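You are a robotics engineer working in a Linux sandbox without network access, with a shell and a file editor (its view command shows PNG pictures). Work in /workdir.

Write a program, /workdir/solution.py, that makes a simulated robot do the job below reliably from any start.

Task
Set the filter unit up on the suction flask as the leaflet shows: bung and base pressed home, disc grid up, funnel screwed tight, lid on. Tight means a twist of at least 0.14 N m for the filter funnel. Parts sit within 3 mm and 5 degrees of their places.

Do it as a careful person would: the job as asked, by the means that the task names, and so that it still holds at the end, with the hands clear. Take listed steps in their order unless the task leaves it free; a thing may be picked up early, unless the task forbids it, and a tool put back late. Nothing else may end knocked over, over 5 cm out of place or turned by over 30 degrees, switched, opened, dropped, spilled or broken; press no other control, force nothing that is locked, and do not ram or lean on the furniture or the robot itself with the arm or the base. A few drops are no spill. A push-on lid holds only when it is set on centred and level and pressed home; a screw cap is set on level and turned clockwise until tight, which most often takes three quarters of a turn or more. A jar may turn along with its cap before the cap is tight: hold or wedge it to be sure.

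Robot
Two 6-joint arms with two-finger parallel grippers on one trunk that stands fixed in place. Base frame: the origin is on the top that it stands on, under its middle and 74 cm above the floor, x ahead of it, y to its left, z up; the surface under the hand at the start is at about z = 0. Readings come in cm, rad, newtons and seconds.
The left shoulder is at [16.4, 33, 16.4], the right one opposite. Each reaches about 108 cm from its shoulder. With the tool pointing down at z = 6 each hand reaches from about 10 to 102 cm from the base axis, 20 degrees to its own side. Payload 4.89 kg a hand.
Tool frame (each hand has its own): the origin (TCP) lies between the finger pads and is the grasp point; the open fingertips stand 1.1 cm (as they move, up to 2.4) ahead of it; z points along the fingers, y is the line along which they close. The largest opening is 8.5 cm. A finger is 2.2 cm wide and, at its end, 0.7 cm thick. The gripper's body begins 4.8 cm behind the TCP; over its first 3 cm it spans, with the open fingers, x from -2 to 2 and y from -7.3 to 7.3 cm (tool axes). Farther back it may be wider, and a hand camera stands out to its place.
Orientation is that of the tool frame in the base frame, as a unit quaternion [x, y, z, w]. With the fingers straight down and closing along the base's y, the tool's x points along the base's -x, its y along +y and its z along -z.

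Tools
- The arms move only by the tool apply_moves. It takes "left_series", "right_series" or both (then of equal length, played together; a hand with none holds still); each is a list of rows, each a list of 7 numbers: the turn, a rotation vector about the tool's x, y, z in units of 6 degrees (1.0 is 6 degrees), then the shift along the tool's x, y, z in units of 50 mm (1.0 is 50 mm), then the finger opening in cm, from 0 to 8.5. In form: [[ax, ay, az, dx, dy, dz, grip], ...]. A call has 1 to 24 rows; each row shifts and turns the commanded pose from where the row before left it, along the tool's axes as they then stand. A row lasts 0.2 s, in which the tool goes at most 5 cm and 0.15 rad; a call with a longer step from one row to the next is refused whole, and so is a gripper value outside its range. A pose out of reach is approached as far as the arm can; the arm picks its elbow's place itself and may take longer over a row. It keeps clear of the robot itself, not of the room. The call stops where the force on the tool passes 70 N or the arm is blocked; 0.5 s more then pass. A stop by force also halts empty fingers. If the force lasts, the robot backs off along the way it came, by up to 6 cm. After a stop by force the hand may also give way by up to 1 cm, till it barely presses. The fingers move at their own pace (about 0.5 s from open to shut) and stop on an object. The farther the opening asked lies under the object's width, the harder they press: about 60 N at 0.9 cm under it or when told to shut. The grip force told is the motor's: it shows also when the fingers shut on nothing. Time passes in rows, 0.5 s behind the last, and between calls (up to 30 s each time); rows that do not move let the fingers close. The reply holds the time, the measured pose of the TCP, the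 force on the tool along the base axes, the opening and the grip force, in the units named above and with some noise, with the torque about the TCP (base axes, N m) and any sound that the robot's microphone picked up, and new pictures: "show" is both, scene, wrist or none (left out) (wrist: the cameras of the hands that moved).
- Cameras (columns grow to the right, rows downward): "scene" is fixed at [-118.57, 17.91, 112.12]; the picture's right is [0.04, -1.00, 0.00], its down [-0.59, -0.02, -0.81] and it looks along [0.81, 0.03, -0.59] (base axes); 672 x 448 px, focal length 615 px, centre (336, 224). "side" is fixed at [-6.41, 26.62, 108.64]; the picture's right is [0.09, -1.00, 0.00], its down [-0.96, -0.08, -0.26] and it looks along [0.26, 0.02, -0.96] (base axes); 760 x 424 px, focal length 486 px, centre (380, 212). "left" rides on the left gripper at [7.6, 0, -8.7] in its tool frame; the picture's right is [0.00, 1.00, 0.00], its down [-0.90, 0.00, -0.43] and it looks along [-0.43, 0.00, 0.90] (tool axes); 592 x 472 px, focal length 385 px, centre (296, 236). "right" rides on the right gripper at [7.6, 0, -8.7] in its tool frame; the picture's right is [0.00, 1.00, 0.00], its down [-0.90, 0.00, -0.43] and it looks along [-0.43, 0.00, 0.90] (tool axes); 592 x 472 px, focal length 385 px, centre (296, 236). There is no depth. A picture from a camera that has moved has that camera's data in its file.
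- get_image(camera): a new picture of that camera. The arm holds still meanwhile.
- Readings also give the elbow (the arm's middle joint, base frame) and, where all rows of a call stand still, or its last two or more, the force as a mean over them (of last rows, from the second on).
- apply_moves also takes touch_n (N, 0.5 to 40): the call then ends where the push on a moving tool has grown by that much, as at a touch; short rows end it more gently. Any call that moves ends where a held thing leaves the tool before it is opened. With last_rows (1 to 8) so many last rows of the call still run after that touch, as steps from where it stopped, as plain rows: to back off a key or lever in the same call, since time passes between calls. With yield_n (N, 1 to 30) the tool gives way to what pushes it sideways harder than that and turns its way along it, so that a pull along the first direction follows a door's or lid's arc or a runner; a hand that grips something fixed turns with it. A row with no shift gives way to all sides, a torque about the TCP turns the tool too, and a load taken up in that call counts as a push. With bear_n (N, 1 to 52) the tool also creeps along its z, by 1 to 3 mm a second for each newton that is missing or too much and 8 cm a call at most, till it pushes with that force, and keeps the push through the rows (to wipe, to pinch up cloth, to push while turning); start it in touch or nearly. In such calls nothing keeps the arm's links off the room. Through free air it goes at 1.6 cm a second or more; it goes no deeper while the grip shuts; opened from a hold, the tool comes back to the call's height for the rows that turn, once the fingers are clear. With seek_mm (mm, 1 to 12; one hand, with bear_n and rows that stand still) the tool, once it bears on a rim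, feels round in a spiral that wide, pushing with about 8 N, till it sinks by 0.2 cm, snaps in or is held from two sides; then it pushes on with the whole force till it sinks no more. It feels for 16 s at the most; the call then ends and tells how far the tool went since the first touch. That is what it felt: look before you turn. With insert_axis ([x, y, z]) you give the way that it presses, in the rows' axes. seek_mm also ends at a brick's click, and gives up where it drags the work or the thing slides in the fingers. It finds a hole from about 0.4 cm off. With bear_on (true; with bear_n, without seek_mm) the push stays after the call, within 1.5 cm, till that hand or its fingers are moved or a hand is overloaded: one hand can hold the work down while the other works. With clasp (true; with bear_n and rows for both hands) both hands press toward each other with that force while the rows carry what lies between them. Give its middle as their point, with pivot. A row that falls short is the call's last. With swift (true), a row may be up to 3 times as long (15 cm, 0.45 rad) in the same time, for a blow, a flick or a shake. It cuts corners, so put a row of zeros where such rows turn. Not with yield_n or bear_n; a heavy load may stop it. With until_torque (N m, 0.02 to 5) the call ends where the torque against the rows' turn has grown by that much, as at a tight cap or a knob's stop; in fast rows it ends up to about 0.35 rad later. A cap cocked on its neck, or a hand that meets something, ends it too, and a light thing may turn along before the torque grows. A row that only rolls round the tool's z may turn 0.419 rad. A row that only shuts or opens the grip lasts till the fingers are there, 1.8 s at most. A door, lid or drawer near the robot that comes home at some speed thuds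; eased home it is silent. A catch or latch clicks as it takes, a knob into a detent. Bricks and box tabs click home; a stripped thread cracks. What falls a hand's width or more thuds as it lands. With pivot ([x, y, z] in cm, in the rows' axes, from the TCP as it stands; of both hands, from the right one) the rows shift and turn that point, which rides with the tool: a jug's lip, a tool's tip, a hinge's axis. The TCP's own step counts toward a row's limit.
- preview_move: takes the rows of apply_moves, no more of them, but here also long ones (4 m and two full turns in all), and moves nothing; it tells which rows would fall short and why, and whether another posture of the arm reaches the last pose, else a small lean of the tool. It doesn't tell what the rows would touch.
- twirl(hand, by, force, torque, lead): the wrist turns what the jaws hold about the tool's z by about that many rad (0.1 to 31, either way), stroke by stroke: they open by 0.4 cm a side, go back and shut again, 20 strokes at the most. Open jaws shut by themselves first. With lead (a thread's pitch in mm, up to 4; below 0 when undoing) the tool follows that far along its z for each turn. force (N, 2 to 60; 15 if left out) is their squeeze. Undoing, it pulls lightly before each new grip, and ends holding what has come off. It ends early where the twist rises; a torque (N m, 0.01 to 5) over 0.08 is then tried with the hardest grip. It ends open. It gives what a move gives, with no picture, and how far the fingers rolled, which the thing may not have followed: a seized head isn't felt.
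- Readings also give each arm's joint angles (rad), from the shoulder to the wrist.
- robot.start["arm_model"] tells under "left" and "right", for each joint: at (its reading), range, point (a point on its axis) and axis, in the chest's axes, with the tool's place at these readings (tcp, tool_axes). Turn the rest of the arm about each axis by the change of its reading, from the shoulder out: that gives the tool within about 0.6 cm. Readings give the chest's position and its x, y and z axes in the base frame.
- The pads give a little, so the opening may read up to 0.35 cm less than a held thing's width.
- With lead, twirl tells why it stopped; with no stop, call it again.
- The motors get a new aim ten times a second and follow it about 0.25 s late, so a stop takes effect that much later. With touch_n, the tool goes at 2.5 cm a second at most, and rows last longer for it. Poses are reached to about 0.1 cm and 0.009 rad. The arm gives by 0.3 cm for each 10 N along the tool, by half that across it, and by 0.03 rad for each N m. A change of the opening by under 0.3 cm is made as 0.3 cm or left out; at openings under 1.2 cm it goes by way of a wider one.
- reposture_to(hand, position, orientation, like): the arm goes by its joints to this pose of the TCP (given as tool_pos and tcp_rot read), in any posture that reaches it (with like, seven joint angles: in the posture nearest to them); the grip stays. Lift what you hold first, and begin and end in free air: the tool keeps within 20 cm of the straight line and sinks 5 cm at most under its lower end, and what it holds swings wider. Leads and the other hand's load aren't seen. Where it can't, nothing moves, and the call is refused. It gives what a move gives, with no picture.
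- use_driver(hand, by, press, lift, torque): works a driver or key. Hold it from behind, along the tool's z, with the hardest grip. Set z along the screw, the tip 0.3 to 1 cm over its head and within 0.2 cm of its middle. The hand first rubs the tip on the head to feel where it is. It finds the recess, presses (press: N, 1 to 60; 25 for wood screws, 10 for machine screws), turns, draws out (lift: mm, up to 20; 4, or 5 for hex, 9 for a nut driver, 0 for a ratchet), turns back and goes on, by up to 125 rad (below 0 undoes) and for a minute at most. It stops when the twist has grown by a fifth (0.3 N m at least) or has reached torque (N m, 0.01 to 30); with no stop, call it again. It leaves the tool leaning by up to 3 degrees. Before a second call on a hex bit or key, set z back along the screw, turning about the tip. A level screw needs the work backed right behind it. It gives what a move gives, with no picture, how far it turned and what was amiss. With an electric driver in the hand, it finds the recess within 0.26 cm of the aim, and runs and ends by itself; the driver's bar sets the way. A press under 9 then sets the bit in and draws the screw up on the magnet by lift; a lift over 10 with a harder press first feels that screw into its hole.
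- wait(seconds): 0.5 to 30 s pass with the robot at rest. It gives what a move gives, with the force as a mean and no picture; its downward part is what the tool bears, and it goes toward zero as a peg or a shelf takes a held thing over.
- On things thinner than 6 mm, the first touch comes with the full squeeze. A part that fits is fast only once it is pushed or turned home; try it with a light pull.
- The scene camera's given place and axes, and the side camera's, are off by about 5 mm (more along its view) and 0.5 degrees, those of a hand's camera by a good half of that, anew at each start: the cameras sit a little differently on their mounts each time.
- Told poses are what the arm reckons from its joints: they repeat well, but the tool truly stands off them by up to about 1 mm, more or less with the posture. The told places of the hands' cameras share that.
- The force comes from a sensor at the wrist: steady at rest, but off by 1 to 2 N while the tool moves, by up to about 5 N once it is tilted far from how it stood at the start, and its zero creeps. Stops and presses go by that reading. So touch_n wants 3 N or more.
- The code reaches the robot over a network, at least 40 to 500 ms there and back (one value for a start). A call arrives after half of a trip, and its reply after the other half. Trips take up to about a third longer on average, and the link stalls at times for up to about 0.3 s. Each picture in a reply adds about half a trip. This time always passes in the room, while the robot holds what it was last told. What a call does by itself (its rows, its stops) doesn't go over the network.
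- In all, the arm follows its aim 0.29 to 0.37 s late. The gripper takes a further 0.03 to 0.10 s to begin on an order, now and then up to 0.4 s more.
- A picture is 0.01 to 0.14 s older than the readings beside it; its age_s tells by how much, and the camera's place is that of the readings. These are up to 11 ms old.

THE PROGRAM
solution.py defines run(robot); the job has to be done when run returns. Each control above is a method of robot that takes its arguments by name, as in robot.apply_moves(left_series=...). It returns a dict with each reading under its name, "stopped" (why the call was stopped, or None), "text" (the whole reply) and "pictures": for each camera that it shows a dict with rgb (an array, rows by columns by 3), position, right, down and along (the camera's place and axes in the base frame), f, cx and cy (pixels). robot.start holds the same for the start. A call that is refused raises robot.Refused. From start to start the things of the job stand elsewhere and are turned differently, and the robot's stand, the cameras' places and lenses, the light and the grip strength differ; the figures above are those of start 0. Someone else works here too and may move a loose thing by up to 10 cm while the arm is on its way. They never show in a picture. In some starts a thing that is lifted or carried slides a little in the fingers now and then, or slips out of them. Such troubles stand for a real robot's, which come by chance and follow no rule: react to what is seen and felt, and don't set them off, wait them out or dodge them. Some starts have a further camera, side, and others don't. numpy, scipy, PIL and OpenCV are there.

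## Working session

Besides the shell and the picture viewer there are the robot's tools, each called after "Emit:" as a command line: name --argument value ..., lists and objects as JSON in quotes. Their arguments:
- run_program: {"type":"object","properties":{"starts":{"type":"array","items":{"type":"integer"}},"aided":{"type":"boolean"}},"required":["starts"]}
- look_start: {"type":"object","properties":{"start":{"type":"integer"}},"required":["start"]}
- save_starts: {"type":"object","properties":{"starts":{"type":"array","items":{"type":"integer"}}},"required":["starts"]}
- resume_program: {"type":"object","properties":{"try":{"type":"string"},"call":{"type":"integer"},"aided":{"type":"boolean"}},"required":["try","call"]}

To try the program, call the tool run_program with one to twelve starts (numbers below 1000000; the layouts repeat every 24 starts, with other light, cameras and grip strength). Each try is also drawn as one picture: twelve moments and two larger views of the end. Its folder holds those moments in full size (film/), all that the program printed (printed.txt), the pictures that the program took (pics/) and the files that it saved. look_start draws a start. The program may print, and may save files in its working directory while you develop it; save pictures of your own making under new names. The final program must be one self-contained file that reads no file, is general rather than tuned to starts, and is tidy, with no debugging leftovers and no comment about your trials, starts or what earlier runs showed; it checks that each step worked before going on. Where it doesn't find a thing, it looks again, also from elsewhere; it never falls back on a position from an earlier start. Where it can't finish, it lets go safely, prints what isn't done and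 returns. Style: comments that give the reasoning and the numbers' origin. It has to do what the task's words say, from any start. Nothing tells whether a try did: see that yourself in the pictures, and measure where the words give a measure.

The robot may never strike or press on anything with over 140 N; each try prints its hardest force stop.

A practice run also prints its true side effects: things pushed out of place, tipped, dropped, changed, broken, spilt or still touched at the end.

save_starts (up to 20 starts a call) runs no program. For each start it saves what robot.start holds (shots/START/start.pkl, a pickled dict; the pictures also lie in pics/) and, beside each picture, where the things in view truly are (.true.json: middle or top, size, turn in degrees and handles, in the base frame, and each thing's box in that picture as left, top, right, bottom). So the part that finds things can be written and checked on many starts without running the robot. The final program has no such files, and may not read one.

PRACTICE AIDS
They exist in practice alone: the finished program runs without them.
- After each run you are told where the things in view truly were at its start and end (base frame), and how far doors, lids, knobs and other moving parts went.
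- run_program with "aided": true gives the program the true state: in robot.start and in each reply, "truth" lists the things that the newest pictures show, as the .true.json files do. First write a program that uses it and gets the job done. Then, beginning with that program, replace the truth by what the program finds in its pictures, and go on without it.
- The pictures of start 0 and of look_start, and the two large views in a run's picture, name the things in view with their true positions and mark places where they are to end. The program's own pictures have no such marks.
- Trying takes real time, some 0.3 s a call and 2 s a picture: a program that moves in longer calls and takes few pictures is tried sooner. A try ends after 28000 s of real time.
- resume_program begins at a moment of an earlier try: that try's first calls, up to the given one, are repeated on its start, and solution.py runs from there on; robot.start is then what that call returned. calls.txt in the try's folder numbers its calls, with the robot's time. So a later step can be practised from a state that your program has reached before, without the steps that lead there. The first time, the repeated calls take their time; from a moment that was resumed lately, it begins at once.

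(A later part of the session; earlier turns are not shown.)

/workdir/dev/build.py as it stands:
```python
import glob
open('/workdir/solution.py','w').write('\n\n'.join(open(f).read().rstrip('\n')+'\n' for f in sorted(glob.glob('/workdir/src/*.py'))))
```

Emit:
run_program --starts '[3007,3008,3009,3011,3012,3013,3014,3015]'

```text
start 3007: the program ran to its end; ended at 667 s after 336 calls; force stops 0; side effects: none; picture: runs/084_start3007/film.png
truly, at the start (base frame, cm): suction flask middle [37.5, -35.9, 5.5], turned 121.0 degrees; filter disc middle [71.3, -41.8, 0.5], turned 89.0 degrees; funnel lid middle [51.9, -15.2, 1.3], turned 151.0 degrees; silicone bung middle [57.7, -23.2, 1.4], turned -166.0 degrees; filter base middle [55.9, -52.0, 2.8], turned -108.0 degrees; filter funnel middle [41.9, -49.4, 2.8], turned 24.0 degrees; filter leaflet middle [30.6, -69.0, 13.3], turned 133.0 degrees; green oxygen sensor middle [23.6, -8.1, 4.3], turned 135.0 degrees; blue acidity sensor middle [21.1, -5.5, 4.3], turned 135.0 degrees; yellow turbidity sensor middle [18.5, -3.0, 4.3], turned 135.0 degrees; red conductivity sensor middle [16.0, -0.4, 4.3], turned 135.0 degrees; wiper shaft middle [13.4, 2.1, 5.5], turned 135.0 degrees; sensor holder middle [17.0, -1.4, 2.5], turned 135.0 degrees; stem holder middle [68.2, -54.1, 1.8], turned 135.0 degrees; wiper brush middle [10.1, 5.4, 4.0], turned 135.0 degrees
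truly, at the end (base frame, cm): suction flask middle [41.4, -39.1, 5.5], turned 85.0 degrees; filter disc middle [41.4, -39.3, 15.9], turned 41.0 degrees; funnel lid middle [41.4, -39.4, 23.3], turned 121.0 degrees; silicone bung middle [41.4, -39.3, 11.1], turned -162.0 degrees; filter base middle [41.4, -39.3, 11.7], turned -153.0 degrees; filter funnel middle [41.4, -39.3, 18.7], turned 43.0 degrees
The filter unit is set up.

start 3008: the program ran to its end; ended at 823 s after 372 calls; force stops 0; side effects: none; picture: runs/084_start3008/film.png
truly, at the start (base frame, cm): suction flask middle [20.6, -32.4, 5.5], turned -45.0 degrees; filter disc middle [-2.9, -23.8, 0.5], turned -111.0 degrees; funnel lid middle [44.2, -48.1, 1.3], turned -85.0 degrees; silicone bung middle [10.2, -26.3, 1.4], turned 23.0 degrees; filter base middle [17.4, -14.7, 2.8], turned -144.0 degrees; filter funnel middle [25.7, -50.7, 2.8], turned -175.0 degrees; filter leaflet middle [39.2, -6.4, 13.3], turned -55.0 degrees; green oxygen sensor middle [50.6, -59.1, 4.3], turned -45.0 degrees; blue acidity sensor middle [53.2, -61.6, 4.3], turned -45.0 degrees; stem holder middle [6.0, -13.1, 1.8], turned -45.0 degrees; yellow turbidity sensor middle [55.7, -64.2, 4.3], turned -45.0 degrees
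truly, at the end (base frame, cm): suction flask middle [21.9, -28.6, 5.5], turned -89.0 degrees; filter disc middle [22.0, -28.4, 15.9], turned 141.0 degrees; funnel lid middle [21.8, -28.3, 23.3], turned -115.0 degrees; silicone bung middle [21.9, -28.4, 11.1], turned -34.0 degrees; filter base middle [21.9, -28.4, 11.7], turned 43.0 degrees; filter funnel middle [21.9, -28.4, 18.7], turned -133.0 degrees
Trouble with the bung: the fingers did not get hold of it.
The filter unit is set up.

start 3009: the program ran to its end; ended at 638 s after 331 calls; force stops 0; side effects: none; picture: runs/084_start3009/film.png
truly, at the start (base frame, cm): suction flask middle [38.8, -27.0, 5.5], turned -143.0 degrees; filter disc middle [24.4, -21.8, 0.5], turned 85.0 degrees; funnel lid middle [20.5, -38.6, 1.3], turned -18.0 degrees; silicone bung middle [39.4, -42.6, 1.4], turned 98.0 degrees; filter base middle [25.9, -4.8, 2.8], turned 110.0 degrees; filter funnel middle [29.6, -58.5, 2.8], turned -108.0 degrees; filter leaflet middle [51.2, -4.1, 13.3], turned -52.0 degrees
truly, at the end (base frame, cm): suction flask middle [39.4, -26.9, 5.5], turned 143.0 degrees; filter disc middle [39.7, -27.1, 15.9], turned 122.0 degrees; funnel lid middle [39.6, -27.1, 23.3], turned 147.0 degrees; silicone bung middle [39.6, -27.0, 11.1], turned 50.0 degrees; filter base middle [39.6, -27.0, 11.7], turned -173.0 degrees; filter funnel middle [39.6, -27.0, 18.7], turned 7.0 degrees
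Trouble with the disc: the fingers did not get hold of it.
The filter unit is set up.

start 3011: the program ran to its end; ended at 570 s after 288 calls; force stops 0; side effects: none; picture: runs/084_start3011/film.png
truly, at the start (base frame, cm): suction flask middle [49.8, -54.0, 5.5], turned -105.0 degrees; filter disc middle [41.3, -24.4, 0.5], turned -22.0 degrees; funnel lid middle [34.6, -32.5, 1.3], turned 74.0 degrees; silicone bung middle [28.6, -14.7, 1.4], turned 3.0 degrees; filter base middle [72.7, -42.7, 4.7], turned 169.0 degrees; filter funnel middle [50.3, -32.8, 2.8], turned 175.0 degrees; filter leaflet middle [30.6, -64.5, 13.3], turned 127.0 degrees; green oxygen sensor middle [23.6, -8.1, 4.3], turned 135.0 degrees; blue acidity sensor middle [21.1, -5.5, 4.3], turned 135.0 degrees; yellow turbidity sensor middle [18.5, -3.0, 4.3], turned 135.0 degrees; red conductivity sensor middle [16.0, -0.4, 4.3], turned 135.0 degrees; wiper shaft middle [13.4, 2.1, 5.5], turned 135.0 degrees; sensor holder middle [17.0, -1.4, 2.5], turned 135.0 degrees
truly, at the end (base frame, cm): suction flask middle [49.8, -54.5, 5.5], turned -116.0 degrees; filter disc middle [49.9, -54.2, 15.9], turned -88.0 degrees; funnel lid middle [49.8, -54.3, 23.3], turned -62.0 degrees; silicone bung middle [49.9, -54.3, 11.1], turned 92.0 degrees; filter base middle [49.9, -54.3, 11.7], turned -77.0 degrees; filter funnel middle [49.9, -54.3, 18.7], turned -117.0 degrees
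The filter unit is set up.

start 3012: the program ran to its end; ended at 637 s after 259 calls; force stops 0; side effects: none; picture: runs/084_start3012/film.png
truly, at the start (base frame, cm): suction flask middle [30.4, -20.1, 5.5], turned -45.0 degrees; filter disc middle [25.3, -12.5, 0.5], turned 162.0 degrees; funnel lid middle [28.6, -35.9, 1.3], turned -135.0 degrees; silicone bung middle [33.6, -57.5, 1.4], turned 0.0 degrees; filter base middle [14.7, -16.8, 2.8], turned 51.0 degrees; filter funnel middle [17.5, -28.7, 2.8], turned -24.0 degrees; filter leaflet middle [53.9, -12.6, 13.3], turned -28.0 degrees; green oxygen sensor middle [54.2, -55.6, 4.3], turned -45.0 degrees; blue acidity sensor middle [56.7, -58.1, 4.3], turned -45.0 degrees; yellow turbidity sensor middle [59.3, -60.7, 4.3], turned -45.0 degrees
truly, at the end (base frame, cm): suction flask middle [30.3, -20.1, 5.5], turned -45.0 degrees; filter disc middle [21.1, 8.1, 0.5], turned -48.0 degrees; funnel lid middle [28.6, -35.9, 1.3], turned -135.0 degrees; silicone bung middle [30.1, -19.9, 11.1], turned 75.0 degrees; filter base middle [30.1, -19.9, 11.7], turned -53.0 degrees; filter funnel middle [17.5, -28.7, 2.8], turned -24.0 degrees; stem holder middle [9.5, -9.5, 1.8], turned -45.0 degrees; filter leaflet middle [53.9, -12.6, 13.3], turned -28.0 degrees
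Trouble with the disc: the right forearm leant on something, up to 14 N.
Trouble with the disc: the right forearm leant on something, up to 12 N.
Trouble with the disc: the right forearm leant on something, up to 10 N.
Trouble with the disc: the right forearm leant on something, up to 10 N.
Trouble with the disc: the right forearm leant on something, up to 10 N.
Trouble with the disc: the right forearm leant on something, up to 10 N.
Trouble with the disc: the right forearm leant on something, up to 10 N.
Trouble with the disc: the right forearm leant on something, up to 10 N.
Trouble with the disc: the right forearm leant on something, up to 10 N.
Trouble with the disc: the right forearm leant on something, up to 10 N.
Trouble with the disc: the right forearm leant on something, up to 10 N.
Trouble with the disc: the right forearm leant on something, up to 10 N.
Not done: disc, funnel, lid

start 3013: the program ran to its end; ended at 752 s after 358 calls; force stops 0; side effects: none; picture: runs/084_start3013/film.png
truly, at the start (base frame, cm): suction flask middle [37.0, -44.4, 5.5], turned 44.0 degrees; filter disc middle [23.5, -28.3, 0.5], turned 132.0 degrees; funnel lid middle [34.0, -26.7, 1.3], turned 43.0 degrees; silicone bung middle [52.8, -43.4, 1.4], turned 22.0 degrees; filter base middle [21.3, -40.1, 2.8], turned -20.0 degrees; filter funnel middle [14.7, -52.8, 2.8], turned -138.0 degrees; filter leaflet middle [57.9, -19.3, 13.3], turned -42.0 degrees
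truly, at the end (base frame, cm): suction flask middle [37.2, -44.8, 5.5], turned 17.0 degrees; filter disc middle [37.0, -44.9, 15.9], turned 112.0 degrees; funnel lid middle [36.9, -44.9, 23.3], turned 29.0 degrees; silicone bung middle [37.0, -44.9, 11.1], turned -11.0 degrees; filter base middle [37.0, -44.9, 11.7], turned 18.0 degrees; filter funnel middle [37.0, -44.9, 18.7], turned 110.0 degrees
The filter unit is set up.

start 3014: the program ran to its end; ended at 657 s after 298 calls; force stops 0; side effects: none; picture: runs/084_start3014/film.png
truly, at the start (base frame, cm): suction flask middle [20.1, 14.7, 5.5], turned -98.0 degrees; filter disc middle [19.5, 4.8, 0.5], turned 83.0 degrees; funnel lid middle [39.5, 10.2, 1.3], turned 24.0 degrees; silicone bung middle [9.9, 16.9, 1.4], turned -62.0 degrees; filter base middle [39.0, 26.5, 2.8], turned 93.0 degrees; filter funnel middle [13.7, 27.2, 2.8], turned -148.0 degrees; stem holder middle [25.0, 41.5, 1.8], turned -90.0 degrees; filter leaflet middle [58.0, 23.0, 13.3], turned -81.0 degrees
truly, at the end (base frame, cm): suction flask middle [20.7, 15.1, 5.5], turned -127.0 degrees; filter disc middle [20.9, 15.3, 15.9], turned 44.0 degrees; funnel lid middle [20.9, 15.4, 23.3], turned 39.0 degrees; silicone bung middle [20.8, 15.3, 11.1], turned -111.0 degrees; filter base middle [20.8, 15.3, 11.7], turned -146.0 degrees; filter funnel middle [20.8, 15.3, 18.7], turned 110.0 degrees
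The filter unit is set up.

start 3015: the program ran to its end; ended at 634 s after 323 calls; force stops 0; side effects: none; picture: runs/084_start3015/film.png
truly, at the start (base frame, cm): suction flask middle [25.6, 22.4, 5.5], turned -163.0 degrees; filter disc middle [27.3, 42.9, 0.5], turned -61.0 degrees; funnel lid middle [26.9, -2.9, 1.3], turned -87.0 degrees; silicone bung middle [26.7, 31.7, 1.4], turned 2.0 degrees; filter base middle [13.9, 18.8, 2.8], turned 60.0 degrees; filter funnel middle [37.9, 35.5, 2.8], turned -57.0 degrees; filter leaflet middle [58.8, 28.2, 13.3], turned -87.0 degrees; green oxygen sensor middle [24.0, -12.6, 4.3], turned -90.0 degrees; blue acidity sensor middle [24.0, -16.2, 4.3], turned -90.0 degrees; stem holder middle [25.0, 51.5, 1.8], turned -90.0 degrees; yellow turbidity sensor middle [24.0, -19.8, 4.3], turned -90.0 degrees; red conductivity sensor middle [24.0, -23.4, 4.3], turned -90.0 degrees
truly, at the end (base frame, cm): suction flask middle [25.3, 22.3, 5.5], turned 180.0 degrees; filter disc middle [25.5, 22.3, 15.9], turned 16.0 degrees; funnel lid middle [25.5, 22.2, 23.3], turned -87.0 degrees; silicone bung middle [25.5, 22.3, 11.1], turned -21.0 degrees; filter base middle [25.5, 22.3, 11.7], turned -135.0 degrees; filter funnel middle [25.5, 22.3, 18.7], turned 120.0 degrees
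The filter unit is set up.
```

View /workdir/runs/084_start3012/film.png

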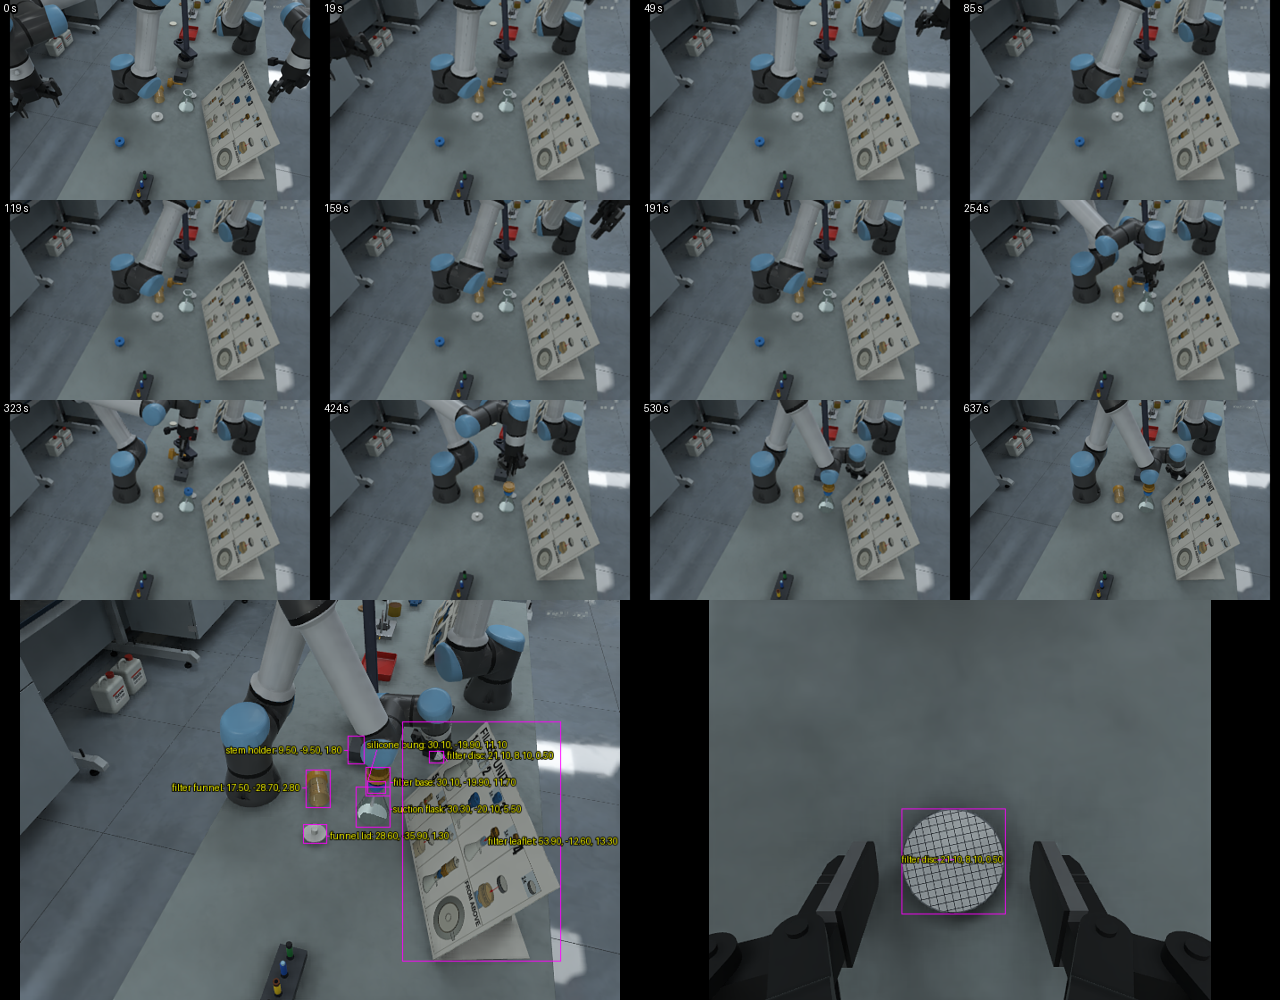

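```bash
cd /workdir; cat src/60_rig.py; sed -n 1,120p src/30_plan.py; tail -36 runs/084_start3012/calls.txt | awk '{printf "%s %s %s; ",$1,$2,substr($4,1,1)}'
```

```text
# ---------------------------------------------------------------------------
# Driving the robot.
# ---------------------------------------------------------------------------

def balls_along(cylinders):
    return np.array([np.r_[c[:3] + t * c[3:6], c[7]] for c in cylinders
                     for t in np.linspace(-c[6], c[6], int(2 * c[6] / c[7]) + 3)[1:-1]])


FIXED_BALLS = balls_along(FIXTURES)


def steps_along(poses):
    return [inv(a) @ b for a, b in zip(poses, poses[1:])]


class Rig:
    """The robot's calls and its latest readings, in terms of poses."""

    def __init__(self, robot):
        self.robot, self.readings = robot, robot.start
        self.grip = {hand: WIDE_OPEN for hand in HANDS}
        self.mount = {}     # for each hand camera, its true pose in the frame of the told one
        self.fixed_cameras = [name for name in robot.start["pictures"] if name not in HANDS]
        self.latest, self.snaps = {}, 0
        self.bumps = {hand: [] for hand in HANDS}     # joints at which an arm was stopped, and their weights
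        # The sum and the number of each hand's pictures that show its fingers wide open.
        self.picture_sum, self.picture_count = collections.Counter(), collections.Counter()

    def joints(self, hand):
        return np.delete(self.readings[hand + "_joint angles"], 2)      # the third is a dummy

    def pose(self, hand):
        pose = shift(self.readings[hand + "_tool_pos"])
        pose[:3, :3] = Rotation.from_quat(self.readings[hand + "_tcp_rot"]).as_matrix()
        return pose

    def opening(self, hand):
        return float(np.clip(self.readings[hand + "_opening"], 0, WIDE_OPEN))

    def force(self, hand):
        return np.array(self.readings[hand + "_force"])

    def balls(self, of_the_arm=SEEN_BALLS, **postures):
        """The whole robot as it stands, or with an arm in another posture."""
        balls = [FIXED_BALLS]
        for hand in HANDS:
            centres, radii = robot_balls(hand, postures.get(hand, self.joints(hand)),
                                         gripper_balls(self.opening(hand)), of_the_arm)
            balls.append(np.c_[centres[0], radii])
        return np.vstack(balls)

    def look(self, camera):
        shot = self.robot.get_image(camera=camera)["pictures"][camera]
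        view = View(camera, np.ascontiguousarray(shot["rgb"], np.uint8),
                    frame(shot["position"], shot["along"], shot["right"]), float(shot["f"]),
                    np.array([shot["cx"], shot["cy"]]) - 0.5, self.balls())    # pixels count from 0
        view.pose = view.told @ self.mount.get(camera, np.eye(4))
        self.latest[camera] = view
        if camera in HANDS and self.opening(camera) > WIDE_OPEN - 0.1:
            self.picture_sum[camera] += view.rgb.astype(np.float32)
            self.picture_count[camera] += 1
        return view

    def calibrate(self, hand):
        """The fingers keep their place in the picture, so the mean washes out all else."""
        self.mount[hand] = mount_of(self.latest[hand], self.picture_sum[hand] / self.picture_count[hand])

    def rows(self, hand, steps):
        return [[*map(float, rotvec(step) / (6 * DEG)), *map(float, step[:3, 3] / 5.0),
                 float(self.grip[hand])] for step in steps]

    def send(self, hand, steps, **options):
        """One call, of steps that each begin where the last ends. Gives why it stopped, or None."""
        self.readings = self.robot.apply_moves(**{hand + "_series": self.rows(hand, steps)}, **options)
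        remarks = self.readings["text"].split("\n")
        self.snaps += sum(remark.startswith("heard") and "snap" in remark for remark in remarks)
        return self.readings["stopped"] or next((remark for remark in remarks if "leant" in remark), None)

    def play(self, hand, poses):
        """Along the poses, with a last row at rest to let the arm catch up. Gives what was amiss, or None."""
        poses = [self.pose(hand), *poses, poses[-1]]
        for k in range(0, len(poses) - 1, 24):
            stretch = poses[k:k + 25]
            stopped = self.send(hand, steps_along(stretch))
            if stopped or unlikeness(self.pose(hand), stretch[-1]) > 0.35:
                return stopped or "the arm fell short of its aim"
        return None

    def follow(self, hand, poses):
        """Through free air along the poses; and back again if the air isn't free after all."""
        before = self.joints(hand)
        amiss = self.play(hand, poses)
        if amiss and "left the tool" in amiss:
            raise Slipped("it slipped out of the fingers")
        if amiss:
            # The joints that have a say in where that link is. The upper arm's root has only the first.
            text, panned = self.readings["text"], abs(self.joints(hand)[0] - before[0]) > 0.03
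            moving = 2 - panned if "upper arm" in text else 3 if "forearm" in text else 6
            self.bumps[hand].append((self.joints(hand), LEVER * (np.arange(6) < moving)))
            self.play(hand, self.poses_to(hand, before))
            raise Blocked(amiss)

    def straight(self, hand, goal, stride=2.0):
        change = inv(self.pose(hand)) @ goal
        steps = int(max(norm(change[:3, 3]) / stride, norm(rotvec(change)) / 0.1)) + 1
        self.follow(hand, line(self.pose(hand), goal, steps))

    def move_by(self, hand, offset):
        self.straight(hand, shift(offset) @ self.pose(hand), 0.7)

    def poses_to(self, hand, joints):
        """Tool poses along a straight move of the joints, under a row's limits of 5 cm and 0.15 rad apart."""
        poses, fine = [self.pose(hand)], tool_poses(hand, between(self.joints(hand), joints, 0.4))
        for pose in fine[:-1]:
            step = inv(poses[-1]) @ pose
            if norm(step[:3, 3]) > 3.8 or np.trace(step) < 2 + 2 * np.cos(0.105):
                poses.append(pose)
        return poses[1:] + [fine[-1]]

    def go(self, hand, joints):
        self.follow(hand, self.poses_to(hand, joints))

    def reposture(self, hand, joints):
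        """For a move that the tool's poses do not define, as with the wrist across the shoulder's axis."""
        pose = tool_poses(hand, joints)[0]
        self.readings = self.robot.reposture_to(
            hand=hand, position=pose[:3, 3].tolist(), like=np.insert(joints, 2, 0).tolist(),
            orientation=Rotation.from_matrix(pose[:3, :3]).as_quat().tolist())

    def feel(self, hand, way, stride, force):
        """Goes the way (base axes) until the push has grown by force. Tells whether it did."""
        count = int(norm(way) / stride) + 1
        step = shift(way @ self.pose(hand)[:3, :3] / count)
        for done in range(0, count, 24):
            if self.send(hand, [step] * min(24, count - done), touch_n=force):
                return True
        return False

    def set_grip(self, hand, opening):
        self.grip[hand] = float(np.clip(opening, 0, WIDE_OPEN))
        self.rest(hand, 3)

    def rest(self, hand, rows, **options):
        self.send(hand, [np.eye(4)] * rows, **options)
# ---------------------------------------------------------------------------
# Keeping clear of the room, and finding ways through it.
# ---------------------------------------------------------------------------

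GRID_LOW = np.array([-50.0, -125.0, 0.0])   # the map has 1 cm cells and covers both arms' reach
GRID_SIZE = np.array([175, 250, 50])
STOREYS = np.arange(GRID_SIZE[2])


def cells(points):
    """The map's indices of points, given with two coordinates or with three."""
    n = points.shape[-1]
    index = np.clip(np.rint(points - GRID_LOW[:n]).astype(int), 0, GRID_SIZE[:n] - 1)
    return tuple(np.moveaxis(index, -1, 0))


def under(heights):
    return (STOREYS <= heights[:, :, None]) & (heights[:, :, None] > 0)


def distance_field(solid):
    """How far each cell is from the nearest solid one. Storey by storey, this takes little memory."""
    squares = np.full(GRID_SIZE, 99 ** 2, np.float32)
    for storey in np.flatnonzero(solid.any((0, 1))):
        level = np.float32(ndimage.distance_transform_edt(~solid[:, :, storey]))
        np.minimum(squares, level[:, :, None] ** 2 + np.float32(STOREYS - storey) ** 2, out=squares)
    squares[:, :, -1] = 99 ** 2     # points above the map are looked up in its top layer
    return np.sqrt(squares)


class Space:
    """Where one arm may be, with a given finger opening and load, while the other stands still.

    bumps are postures to keep away from, and work the cylinders that the hand
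    may touch, but not the links. by_touch leaves it to the fingers to feel
    whether there is room, where the map is too coarse to tell.
    """

    def __init__(self, hand, other_joints, obstacles, field, bumps, opening, load=(), work=(), by_touch=False):
        self.hand, self.field, self.bumps, self.work = hand, field, bumps, work
        self.obstacles = np.array(MAST + HEAD_ROOM + COLUMN[OTHER[hand]] + obstacles
                                  + arm_cylinders(OTHER[hand], other_joints))
        self.load = np.reshape(load, (-1, 4))
        self.on_the_tool = np.vstack([gripper_balls(opening), CAMERA_BALLS, self.load])
        radii = np.r_[ARM_BALLS[:, -1], self.on_the_tool[:, -1]]
        # Fingertips must come close to things, and the shoulder can't help it; the rest has no need to.
        self.keep_off = radii + np.minimum(0.7, 0.18 * radii)
        self.keep_off[:BEYOND_SHOULDER] -= 0.3
        self.keep_off_self = radii + 0.7
        # The map is good to about one cell, either way.
        self.map_error = np.where(by_touch & (radii < 1.5), -0.4, 0.8)

    def gaps(self, joints):
        """The centres of the balls, and what room each has beyond its safety margin."""
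        centres = robot_balls(self.hand, joints, self.on_the_tool)[0]
        arm, wrist, hand = slice(len(ARM_BALLS)), slice(FIRST_OF_WRIST, None), slice(len(ARM_BALLS), None)
        gap = np.minimum(centres[..., 2], distance_to_cylinders(centres, self.obstacles))
        if len(self.work):
            gap[:, arm] = np.minimum(gap[:, arm], distance_to_cylinders(centres[:, arm], self.work))
        mapped = ndimage.map_coordinates(self.field, np.moveaxis(centres - GRID_LOW, -1, 0), order=1, mode="nearest")
        gap = np.minimum(gap, mapped - self.map_error) - self.keep_off
        for bump, weights in self.bumps:
            gap[:, 0] = np.minimum(gap[:, 0], norm((joints - bump) * weights) / 4 - 2)
        shoulder, side, upper, _, fore, link = links(self.hand, joints).transpose(1, 0, 2)[:6]
        # With the wrist right over the shoulder's axis, the robot may swing round to another posture.
        ahead = np.cross(UPPER_ARM * upper + FOREARM * fore + WRIST_LINK * link, side)[:, 2] * MIRROR[self.hand][1]
        gap[:, FIRST_OF_WRIST] = np.minimum(gap[:, FIRST_OF_WRIST], ahead - 4)
        # The wrist and the hand can also meet the arm that carries them.
        # The radii are those within which preview_move refuses to bring a fingertip.
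        elbow = shoulder + UPPER_ARM * upper + FORE_SIDE * side
        own = np.full_like(gap, 99.0)
        own[:, wrist] = distance_to_cylinders(centres[:, wrist], COLUMN[self.hand]) - 1.3
        for which, start, axis, length, radius in (
                (wrist, shoulder, side, UPPER_SIDE, 8.2),
                (wrist, shoulder + UPPER_SIDE * side + 2.5 * upper, upper, 0.0, 9.7),
                (wrist, shoulder + UPPER_SIDE * side, upper, UPPER_ARM, UPPER_GIRTH),
                (wrist, shoulder + UPPER_SIDE * side + 38 * upper, upper, 0.0, 11.0),
                (hand, elbow, fore, FOREARM, 5.3),
                (hand, elbow + FOREARM * fore - 2 * side, side, 15.0, 4.4)):
            offset = centres[:, which] - start[:, None]
            along = np.clip(offset @ axis[:, :, None], 0, length)
            own[:, which] = np.minimum(own[:, which], norm(offset - along * axis[:, None]) - radius)
        return centres, np.minimum(gap, own - self.keep_off_self)

    def clearance(self, joints):
        """The least room left, for joints of any leading shape; -9 where they are NaN."""
        rows = np.reshape(joints, (-1, 6))
        result = np.full(len(rows), -9.0)
        valid = np.flatnonzero(~np.isnan(rows[:, 0]))
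        for k in range(0, len(valid), 100):
            result[valid[k:k + 100]] = self.gaps(rows[valid[k:k + 100]])[1].min(1)
        return result.reshape(np.shape(joints)[:-1])

    def no_tighter(self, joints, now, room):
        """Which balls have that much room, or at least as much as they have now."""
        gaps = self.gaps(np.vstack([now, np.reshape(joints, (-1, 6))]))[1]
        return (gaps[1:] > np.minimum(room, gaps[0] - 0.05)).reshape(*np.shape(joints)[:-1], -1)

    def rate(self, sequences, swing=(-9, 9)):
        """Joints and least clearance of each run of tool poses; -9 where it can't be followed.

        swing is the range that the first joint has to keep to.
        """
        joints = joints_for(self.hand, np.asarray(sequences))
        # A step of more than 2 rad means that a joint would have to pass its end.
        whole = ~np.isnan(joints).any((1, 2)) & ~(np.abs(np.diff(joints, axis=1)) > 2).any((1, 2))
        whole &= np.all((swing[0] <= joints[:, :, 0]) & (joints[:, :, 0] <= swing[1]), 1)
        room = np.full(len(joints), -9.0)
        room[whole] = self.clearance(joints[whole]).min(1, initial=99.0)
        return joints, room


def between(a, b, spacing):
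    """Joints from a (left out) to b, the arm's outline moving by about spacing cm a step."""
    steps = int(norm((b - a) * LEVER) / spacing) + 1
    return a + np.outer(np.arange(1, steps + 1) / steps, b - a)


class Route:
    """A search for a way between two postures, as corners with straight joint moves between."""
224 452.9 a; 225 454.8 a; 226 455.3 g; 227 469.1 a; 228 474.7 a; 229 477.9 a; 230 479.4 a; 231 485.0 a; 232 488.7 a; 233 490.2 a; 234 492.4 a; 235 493.7 a; 236 500.1 a; 237 505.3 a; 238 512.0 a; 239 517.3 a; 240 524.6 a; 241 530.2 a; 242 537.5 a; 243 543.1 a; 244 549.7 a; 245 554.7 a; 246 561.4 a; 247 566.4 a; 248 573.8 a; 249 579.4 a; 250 586.5 a; 251 591.0 a; 252 598.9 a; 253 603.5 a; 254 610.7 a; 255 615.6 a; 256 622.2 a; 257 626.4 a; 258 632.4 a; 259 637.1 a; 
```

```bash
cd /workdir && cat > dev/probe.py <<'E'
def run(robot):
    print("\n".join(l for l in robot.start["text"].split("\n") if not l.startswith(("left_", "chest")) or "joint ang" in l))
E
cp dev/probe.py solution.py; sed -n 120,222p src/30_plan.py; sed -n '/^ARM_BALLS/,/^def links/p' src/20_arm.py | head -50; grep -n "def on_links" -B3 -A45 src/20_arm.py | head -90
```

```text
    """A search for a way between two postures, as corners with straight joint moves between."""

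    def __init__(self, space, start, goal, berth):
        self.space, self.start, self.goal = space, start, goal
        self.ends, self.end_gaps = space.gaps(np.array([start, goal]))
        self.berth, self.flare = np.full(self.ends.shape[1], berth), min(0.2, 0.15 * berth)
        self.berth[:BEYOND_SHOULDER] = 0.0      # the shoulder has no way round anything
        self.random = np.random.default_rng(0)

    def allowed(self, joints):
        """Each ball keeps the whole berth, except near where it begins and ends."""
        centres, gaps = self.space.gaps(joints)
        away = norm(centres[:, None] - self.ends)
        need = np.minimum(self.berth, np.min(self.end_gaps - 0.2 + self.flare * away, axis=1))
        return bool(np.all(gaps >= need))

    def free(self, a, b):
        steps = between(a, b, 1.5)
        return self.allowed(steps[::-6]) and self.allowed(steps)

    def drawn_back(self, joints, back, up):
        pose = tool_poses(self.space.hand, joints)[0]
        return joints_for(self.space.hand, shift(up * Z) @ pose @ shift(-back * Z))

    def over_the_top(self):
        """Straight, or else up, across and down, as low as will do."""
        if self.free(self.start, self.goal):
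            return [self.start, self.goal]
        exits = []
        for end in (self.start, self.goal):
            options = [(back + up, self.drawn_back(end, back, up))
                       for back, up in ((0, 4), (5, 0), (0, 9), (5, 9), (0, 16), (0, 24), (0, 34))]
            exits.append([(0, end)] + [(cost, q) for cost, q in options
                                       if not np.isnan(q[0]) and self.free(end, q)])
        for (_, a), (_, b) in sorted(itertools.product(*exits), key=lambda p: p[0][0] + p[1][0]):
            if self.free(a, b):
                return [self.start, a, b, self.goal]
        return None

    def sample(self):
        if self.random.random() < 0.25:
            return self.random.uniform(PLAN_LOW, PLAN_HIGH)
        middle = self.start + self.random.random(6) * (self.goal - self.start)
        return np.clip(middle + self.random.normal(0, 0.5, 6), PLAN_LOW, PLAN_HIGH)

    def grow(self, tree, target):
        """Extends a tree toward target as far as is free. Gives the node where it got to."""
        nodes, parents = tree
        last = int(np.argmin(norm((np.array(nodes) - target) * LEVER)))
        for step in between(nodes[last], target, 10.0):
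            if not self.allowed(between(nodes[last], step, 1.5)):
                break
            nodes.append(step)
            parents.append(last)
            last = len(nodes) - 1
        return last

    def by_trees(self, rounds):
        """Two random trees, grown toward each other (RRT-Connect)."""
        trees = [([self.start], [-1]), ([self.goal], [-1])]
        for k in range(rounds):
            first, second = k % 2, 1 - k % 2
            tips = {first: self.grow(trees[first], self.sample())}
            meeting = trees[first][0][tips[first]]
            tips[second] = self.grow(trees[second], meeting)
            if np.allclose(trees[second][0][tips[second]], meeting):
                halves = [[], []]
                for side, node in tips.items():
                    while node >= 0:
                        halves[side].append(trees[side][0][node])
                        node = trees[side][1][node]
                return halves[0][::-1] + halves[1][1:]
        return None

    def shortened(self, corners):
        kept, at = [corners[0]], 0
        while at < len(corners) - 1:
            at = next(k for k in range(len(corners) - 1, at, -1)
                      if k == at + 1 or self.free(corners[at], corners[k]))
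            kept.append(corners[at])
        return kept

    def find(self, rounds):
        corners = self.over_the_top()
        if corners is None:
            corners = self.by_trees(rounds)
            if corners is None:
                return None
            # Cutting from either end in turn takes most of the random detours out.
            for _ in range(2):
                corners = self.shortened(corners)[::-1]
                corners = [corners[0]] + [q for a, b in zip(corners, corners[1:])
                                          for q in between(a, b, 12.0)]
        return self.shortened(corners)


def find_route(space, start, goal, wide):
    """A way with a wide berth, or failing that with a smaller one; empty if there is none."""
    if not space.no_tighter(goal, start, -0.5).all():
        return []
    routes = (Route(space, start, goal, berth).find(rounds)
              for berth, rounds in ((wide, 200), (0.4 * wide, 400), (0.2, 400)))
    return next(filter(None, routes), [])
ARM_BALLS, SEEN_BALLS = arm_balls(True), arm_balls(False)
FIRST_OF_FOREARM = int(np.argmax(ARM_BALLS[:, 4] != 0))
FIRST_OF_WRIST = int(np.argmax(ARM_BALLS[:, 4] > FOREARM - 1))
HOUSING = int(np.argmin(ARM_BALLS[:, 2]))      # the ball round the upper arm's root
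BEYOND_SHOULDER = int(np.argmax(ARM_BALLS[:, 2] > 13))
# The hand camera, its bracket, and the box on the gripper's other side.
CAMERA_BALLS = np.array([[8.2, 0, -9.9, 2.3], [5, 0, -11.5, 1.6],
                         [-4.5, 0, -9.5, 2.2], [-4.5, 0, -11, 2.2]])


def gripper_balls(opening):
    """Balls (x, y, z, radius) in the tool frame that cover the palm, knuckles and fingers."""
    half, tip = opening / 2, fingertip(opening)
    balls = [[0, 0, -7.4, 2.7]]
    for s in (-1, 1):
        balls += [[0, s * 2.8, -8.3, 2.4],
                  [0, s * (5.3 + 0.2 * half), -6.2 - 0.5 * half, 2.1],
                  [0, s * (3.7 + 0.6 * half), tip - 6.8, 2.1]]
        for x in (-1, 1):
            balls += [[0.9 * x, s * (half + 2.2), tip - 4.8, 1.3],
                      [0.9 * x, s * (half + 0.8), tip - 4.5, 1.1],
                      [0.85 * x, s * (half + 0.33), tip - 0.3, 0.38]]
            balls += [[0.5 * x, s * (half + 0.7), tip - back, 0.75] for back in (1.2, 2.2, 3.2)]
    return np.array(balls)


def robot_balls(hand, joints, on_the_tool, of_the_arm=ARM_BALLS):
    """Centres (rows of joints, balls, 3) and radii of the arm's balls and of those on its tool."""
    riding = np.tile(on_tool(0, 0, 0) + [0], (len(on_the_tool), 1))
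    riding[:, 6:] += on_the_tool
    balls = np.vstack([of_the_arm, riding])
    return balls[:, :9] @ links(hand, joints), balls[:, 9]


def arm_cylinders(hand, joints):
    """An arm at rest, as an obstacle to the other one: its links with 1 cm to spare."""
    shoulder, side, upper, _, fore, wrist, x, _, z = links(hand, joints)[0]
    elbow = shoulder + UPPER_ARM * upper
    end = elbow + FOREARM * fore
    knee = end + WRIST_SIDE * side
    tcp = knee + WRIST_LINK * wrist + TOOL_LINK * z
    return [cylinder(shoulder + 1.5 * upper, shoulder + 1.5 * upper + 23 * side, 10.2),
            cylinder(shoulder + UPPER_SIDE * side, elbow + UPPER_SIDE * side, UPPER_GIRTH + 1),
            cylinder(elbow + UPPER_SIDE * side - 13 * upper, elbow + UPPER_SIDE * side + 7 * upper, 11.2),
            cylinder(elbow - 5 * side, elbow + 22 * side, 7.2),
            cylinder(elbow + FORE_SIDE * side, end + FORE_SIDE * side + 5 * fore, 6.4),
            cylinder(end - 7 * side, knee, 5.2),
            cylinder(knee - 7 * wrist, knee + WRIST_LINK * wrist, 5.2),
            cylinder(tcp - 31 * z, tcp - 8 * z, 5.2),
            cylinder(tcp - 10 * z - 7 * x, tcp - 10 * z + 11 * x, 3.4),
108-    return np.sqrt(5.7 ** 2 - (opening / 2 - 0.55) ** 2) - 3.24
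109-
110-
111:def on_links(side, upper, across=0, fore=0, wrist=0):
112-    """The weights for links() of a point of the arm."""
113-    return [1, side, upper, across, fore, wrist, 0, 0, 0]
114-
115-
116-def arm_balls(bulky):
117-    """Balls that cover the links: weights for links(), and radius.
118-
119-    The slim ones are the arm as the cameras show it. Things are touched sooner
120-    than that: the bulky ones are the arm as it is measured by touch.
121-    """
122-    balls = [on_links(s, 0) + [7.0 if bulky else 6.2] for s in (5, 8, 11)]
123-    if bulky:
124-        balls += [on_links(UPPER_SIDE, u) + [UPPER_GIRTH] for u in np.linspace(-0.6, UPPER_ARM, 13)]
125-        balls += [on_links(UPPER_SIDE, 38) + [10.3]]    # the controller keeps this much free round the elbow
126-    else:
127-        balls += [on_links(18.6, 3.8 * np.cos(a), 3.8 * np.sin(a)) + [2.7] for a in circle(8)]
128-        balls += [on_links(UPPER_SIDE, u) + [5.0 if 10 < u < 33 else 6.2] for u in np.linspace(0, UPPER_ARM, 11)]
129-    balls += [on_links(s, UPPER_ARM) + [r] for s, r in ((15.5, 7), (11, 6.3), (7, 6.3), (2.5, 6))]
130-    balls += [on_links(FORE_SIDE, UPPER_ARM, fore=f) + [5.3 if bulky or f < 9 else 4.4]
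131-              for f in np.linspace(0, FOREARM, 11)[1:-1]]
132-    balls += [on_links(FORE_SIDE, UPPER_ARM, fore=FOREARM - 0.5) + [6.0 if bulky else 4.4]]
133-    balls += [on_links(s, UPPER_ARM, fore=FOREARM) + [4.5] for s in (-1.8, 2, 6, 10)]
134-    balls += [on_links(WRIST_SIDE, UPPER_ARM, fore=FOREARM, wrist=w) + [4.8 if bulky else 4.5]
135-              for w in (-2, 2, 6)]
136-    balls += [on_tool(0, 0, z) + [4.3] for z in (-27, -23.5, -20, -16, -12.5)]
137-    return np.array(balls)
138-
139-
140-ARM_BALLS, SEEN_BALLS = arm_balls(True), arm_balls(False)
141-FIRST_OF_FOREARM = int(np.argmax(ARM_BALLS[:, 4] != 0))
142-FIRST_OF_WRIST = int(np.argmax(ARM_BALLS[:, 4] > FOREARM - 1))
143-HOUSING = int(np.argmin(ARM_BALLS[:, 2]))      # the ball round the upper arm's root
144-BEYOND_SHOULDER = int(np.argmax(ARM_BALLS[:, 2] > 13))
145-# The hand camera, its bracket, and the box on the gripper's other side.
146-CAMERA_BALLS = np.array([[8.2, 0, -9.9, 2.3], [5, 0, -11.5, 1.6],
147-                         [-4.5, 0, -9.5, 2.2], [-4.5, 0, -11, 2.2]])
148-
149-
150-def gripper_balls(opening):
151-    """Balls (x, y, z, radius) in the tool frame that cover the palm, knuckles and fingers."""
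152-    half, tip = opening / 2, fingertip(opening)
153-    balls = [[0, 0, -7.4, 2.7]]
154-    for s in (-1, 1):
155-        balls += [[0, s * 2.8, -8.3, 2.4],
156-                  [0, s * (5.3 + 0.2 * half), -6.2 - 0.5 * half, 2.1],
```

Emit:
resume_program --try "084_start3012" --call 231

```text
start 3012: the program ran to its end; ended at 485 s after 0 calls; force stops 0; side effects: wj disc is still touched; picture: runs/085_start3012/film.png
truly, at the start (base frame, cm): suction flask middle [30.4, -20.1, 5.5], turned -45.0 degrees; filter disc middle [25.3, -12.5, 0.5], turned 162.0 degrees; funnel lid middle [28.6, -35.9, 1.3], turned -135.0 degrees; silicone bung middle [33.6, -57.5, 1.4], turned 0.0 degrees; filter base middle [14.7, -16.8, 2.8], turned 51.0 degrees; filter funnel middle [17.5, -28.7, 2.8], turned -24.0 degrees; filter leaflet middle [53.9, -12.6, 13.3], turned -28.0 degrees; green oxygen sensor middle [54.2, -55.6, 4.3], turned -45.0 degrees; blue acidity sensor middle [56.7, -58.1, 4.3], turned -45.0 degrees; yellow turbidity sensor middle [59.3, -60.7, 4.3], turned -45.0 degrees
truly, at the end (base frame, cm): suction flask middle [30.4, -20.0, 5.5], turned -45.0 degrees; filter disc middle [21.0, 8.0, 1.3], turned -47.0 degrees; funnel lid middle [28.6, -35.9, 1.3], turned -135.0 degrees; silicone bung middle [30.2, -19.8, 11.1], turned 75.0 degrees; filter base middle [30.2, -19.8, 11.7], turned -53.0 degrees; filter funnel middle [17.5, -28.7, 2.8], turned -24.0 degrees; stem holder middle [9.5, -9.5, 1.8], turned -45.0 degrees; filter leaflet middle [53.9, -12.6, 13.3], turned -28.0 degrees
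time: 485.0
left_joint angles: [0.192, -0.03, 0.0, 0.726, 0.691, 1.573, -2.962]
right_tool_pos: [21.22, 7.6, 3.64]
right_tcp_rot: [0.482, 0.837, 0.129, -0.223]
right_force: [-0.6, 0.0, 0.4]
right_moment: [-0.03, -0.1, -0.01]
right_opening: 4.05
right_gripper_force: 29.7
right_joint angles: [0.768, 0.302, 0.0, 2.306, 2.745, 1.066, 1.85]
right_elbow: [14.62, -32.7, 57.01]
right joints allow a turn about the tool's z of: [1.222, -4.887]
```

```bash
cd /workdir; python3 dev/build.py; diff solution.py v/solution_083.py && echo same; wc -l src/*.py
```

```text
same
    10 src/00_head.py
   125 src/10_geometry.py
   190 src/20_arm.py
   222 src/30_plan.py
   253 src/40_view.py
   209 src/50_fit.py
    67 src/52_parts.py
   207 src/54_find.py
    87 src/56_holds.py
   145 src/60_rig.py
   136 src/70_survey.py
   327 src/80_place.py
   217 src/84_grasp.py
   519 src/90_job.py
  2714 total
```

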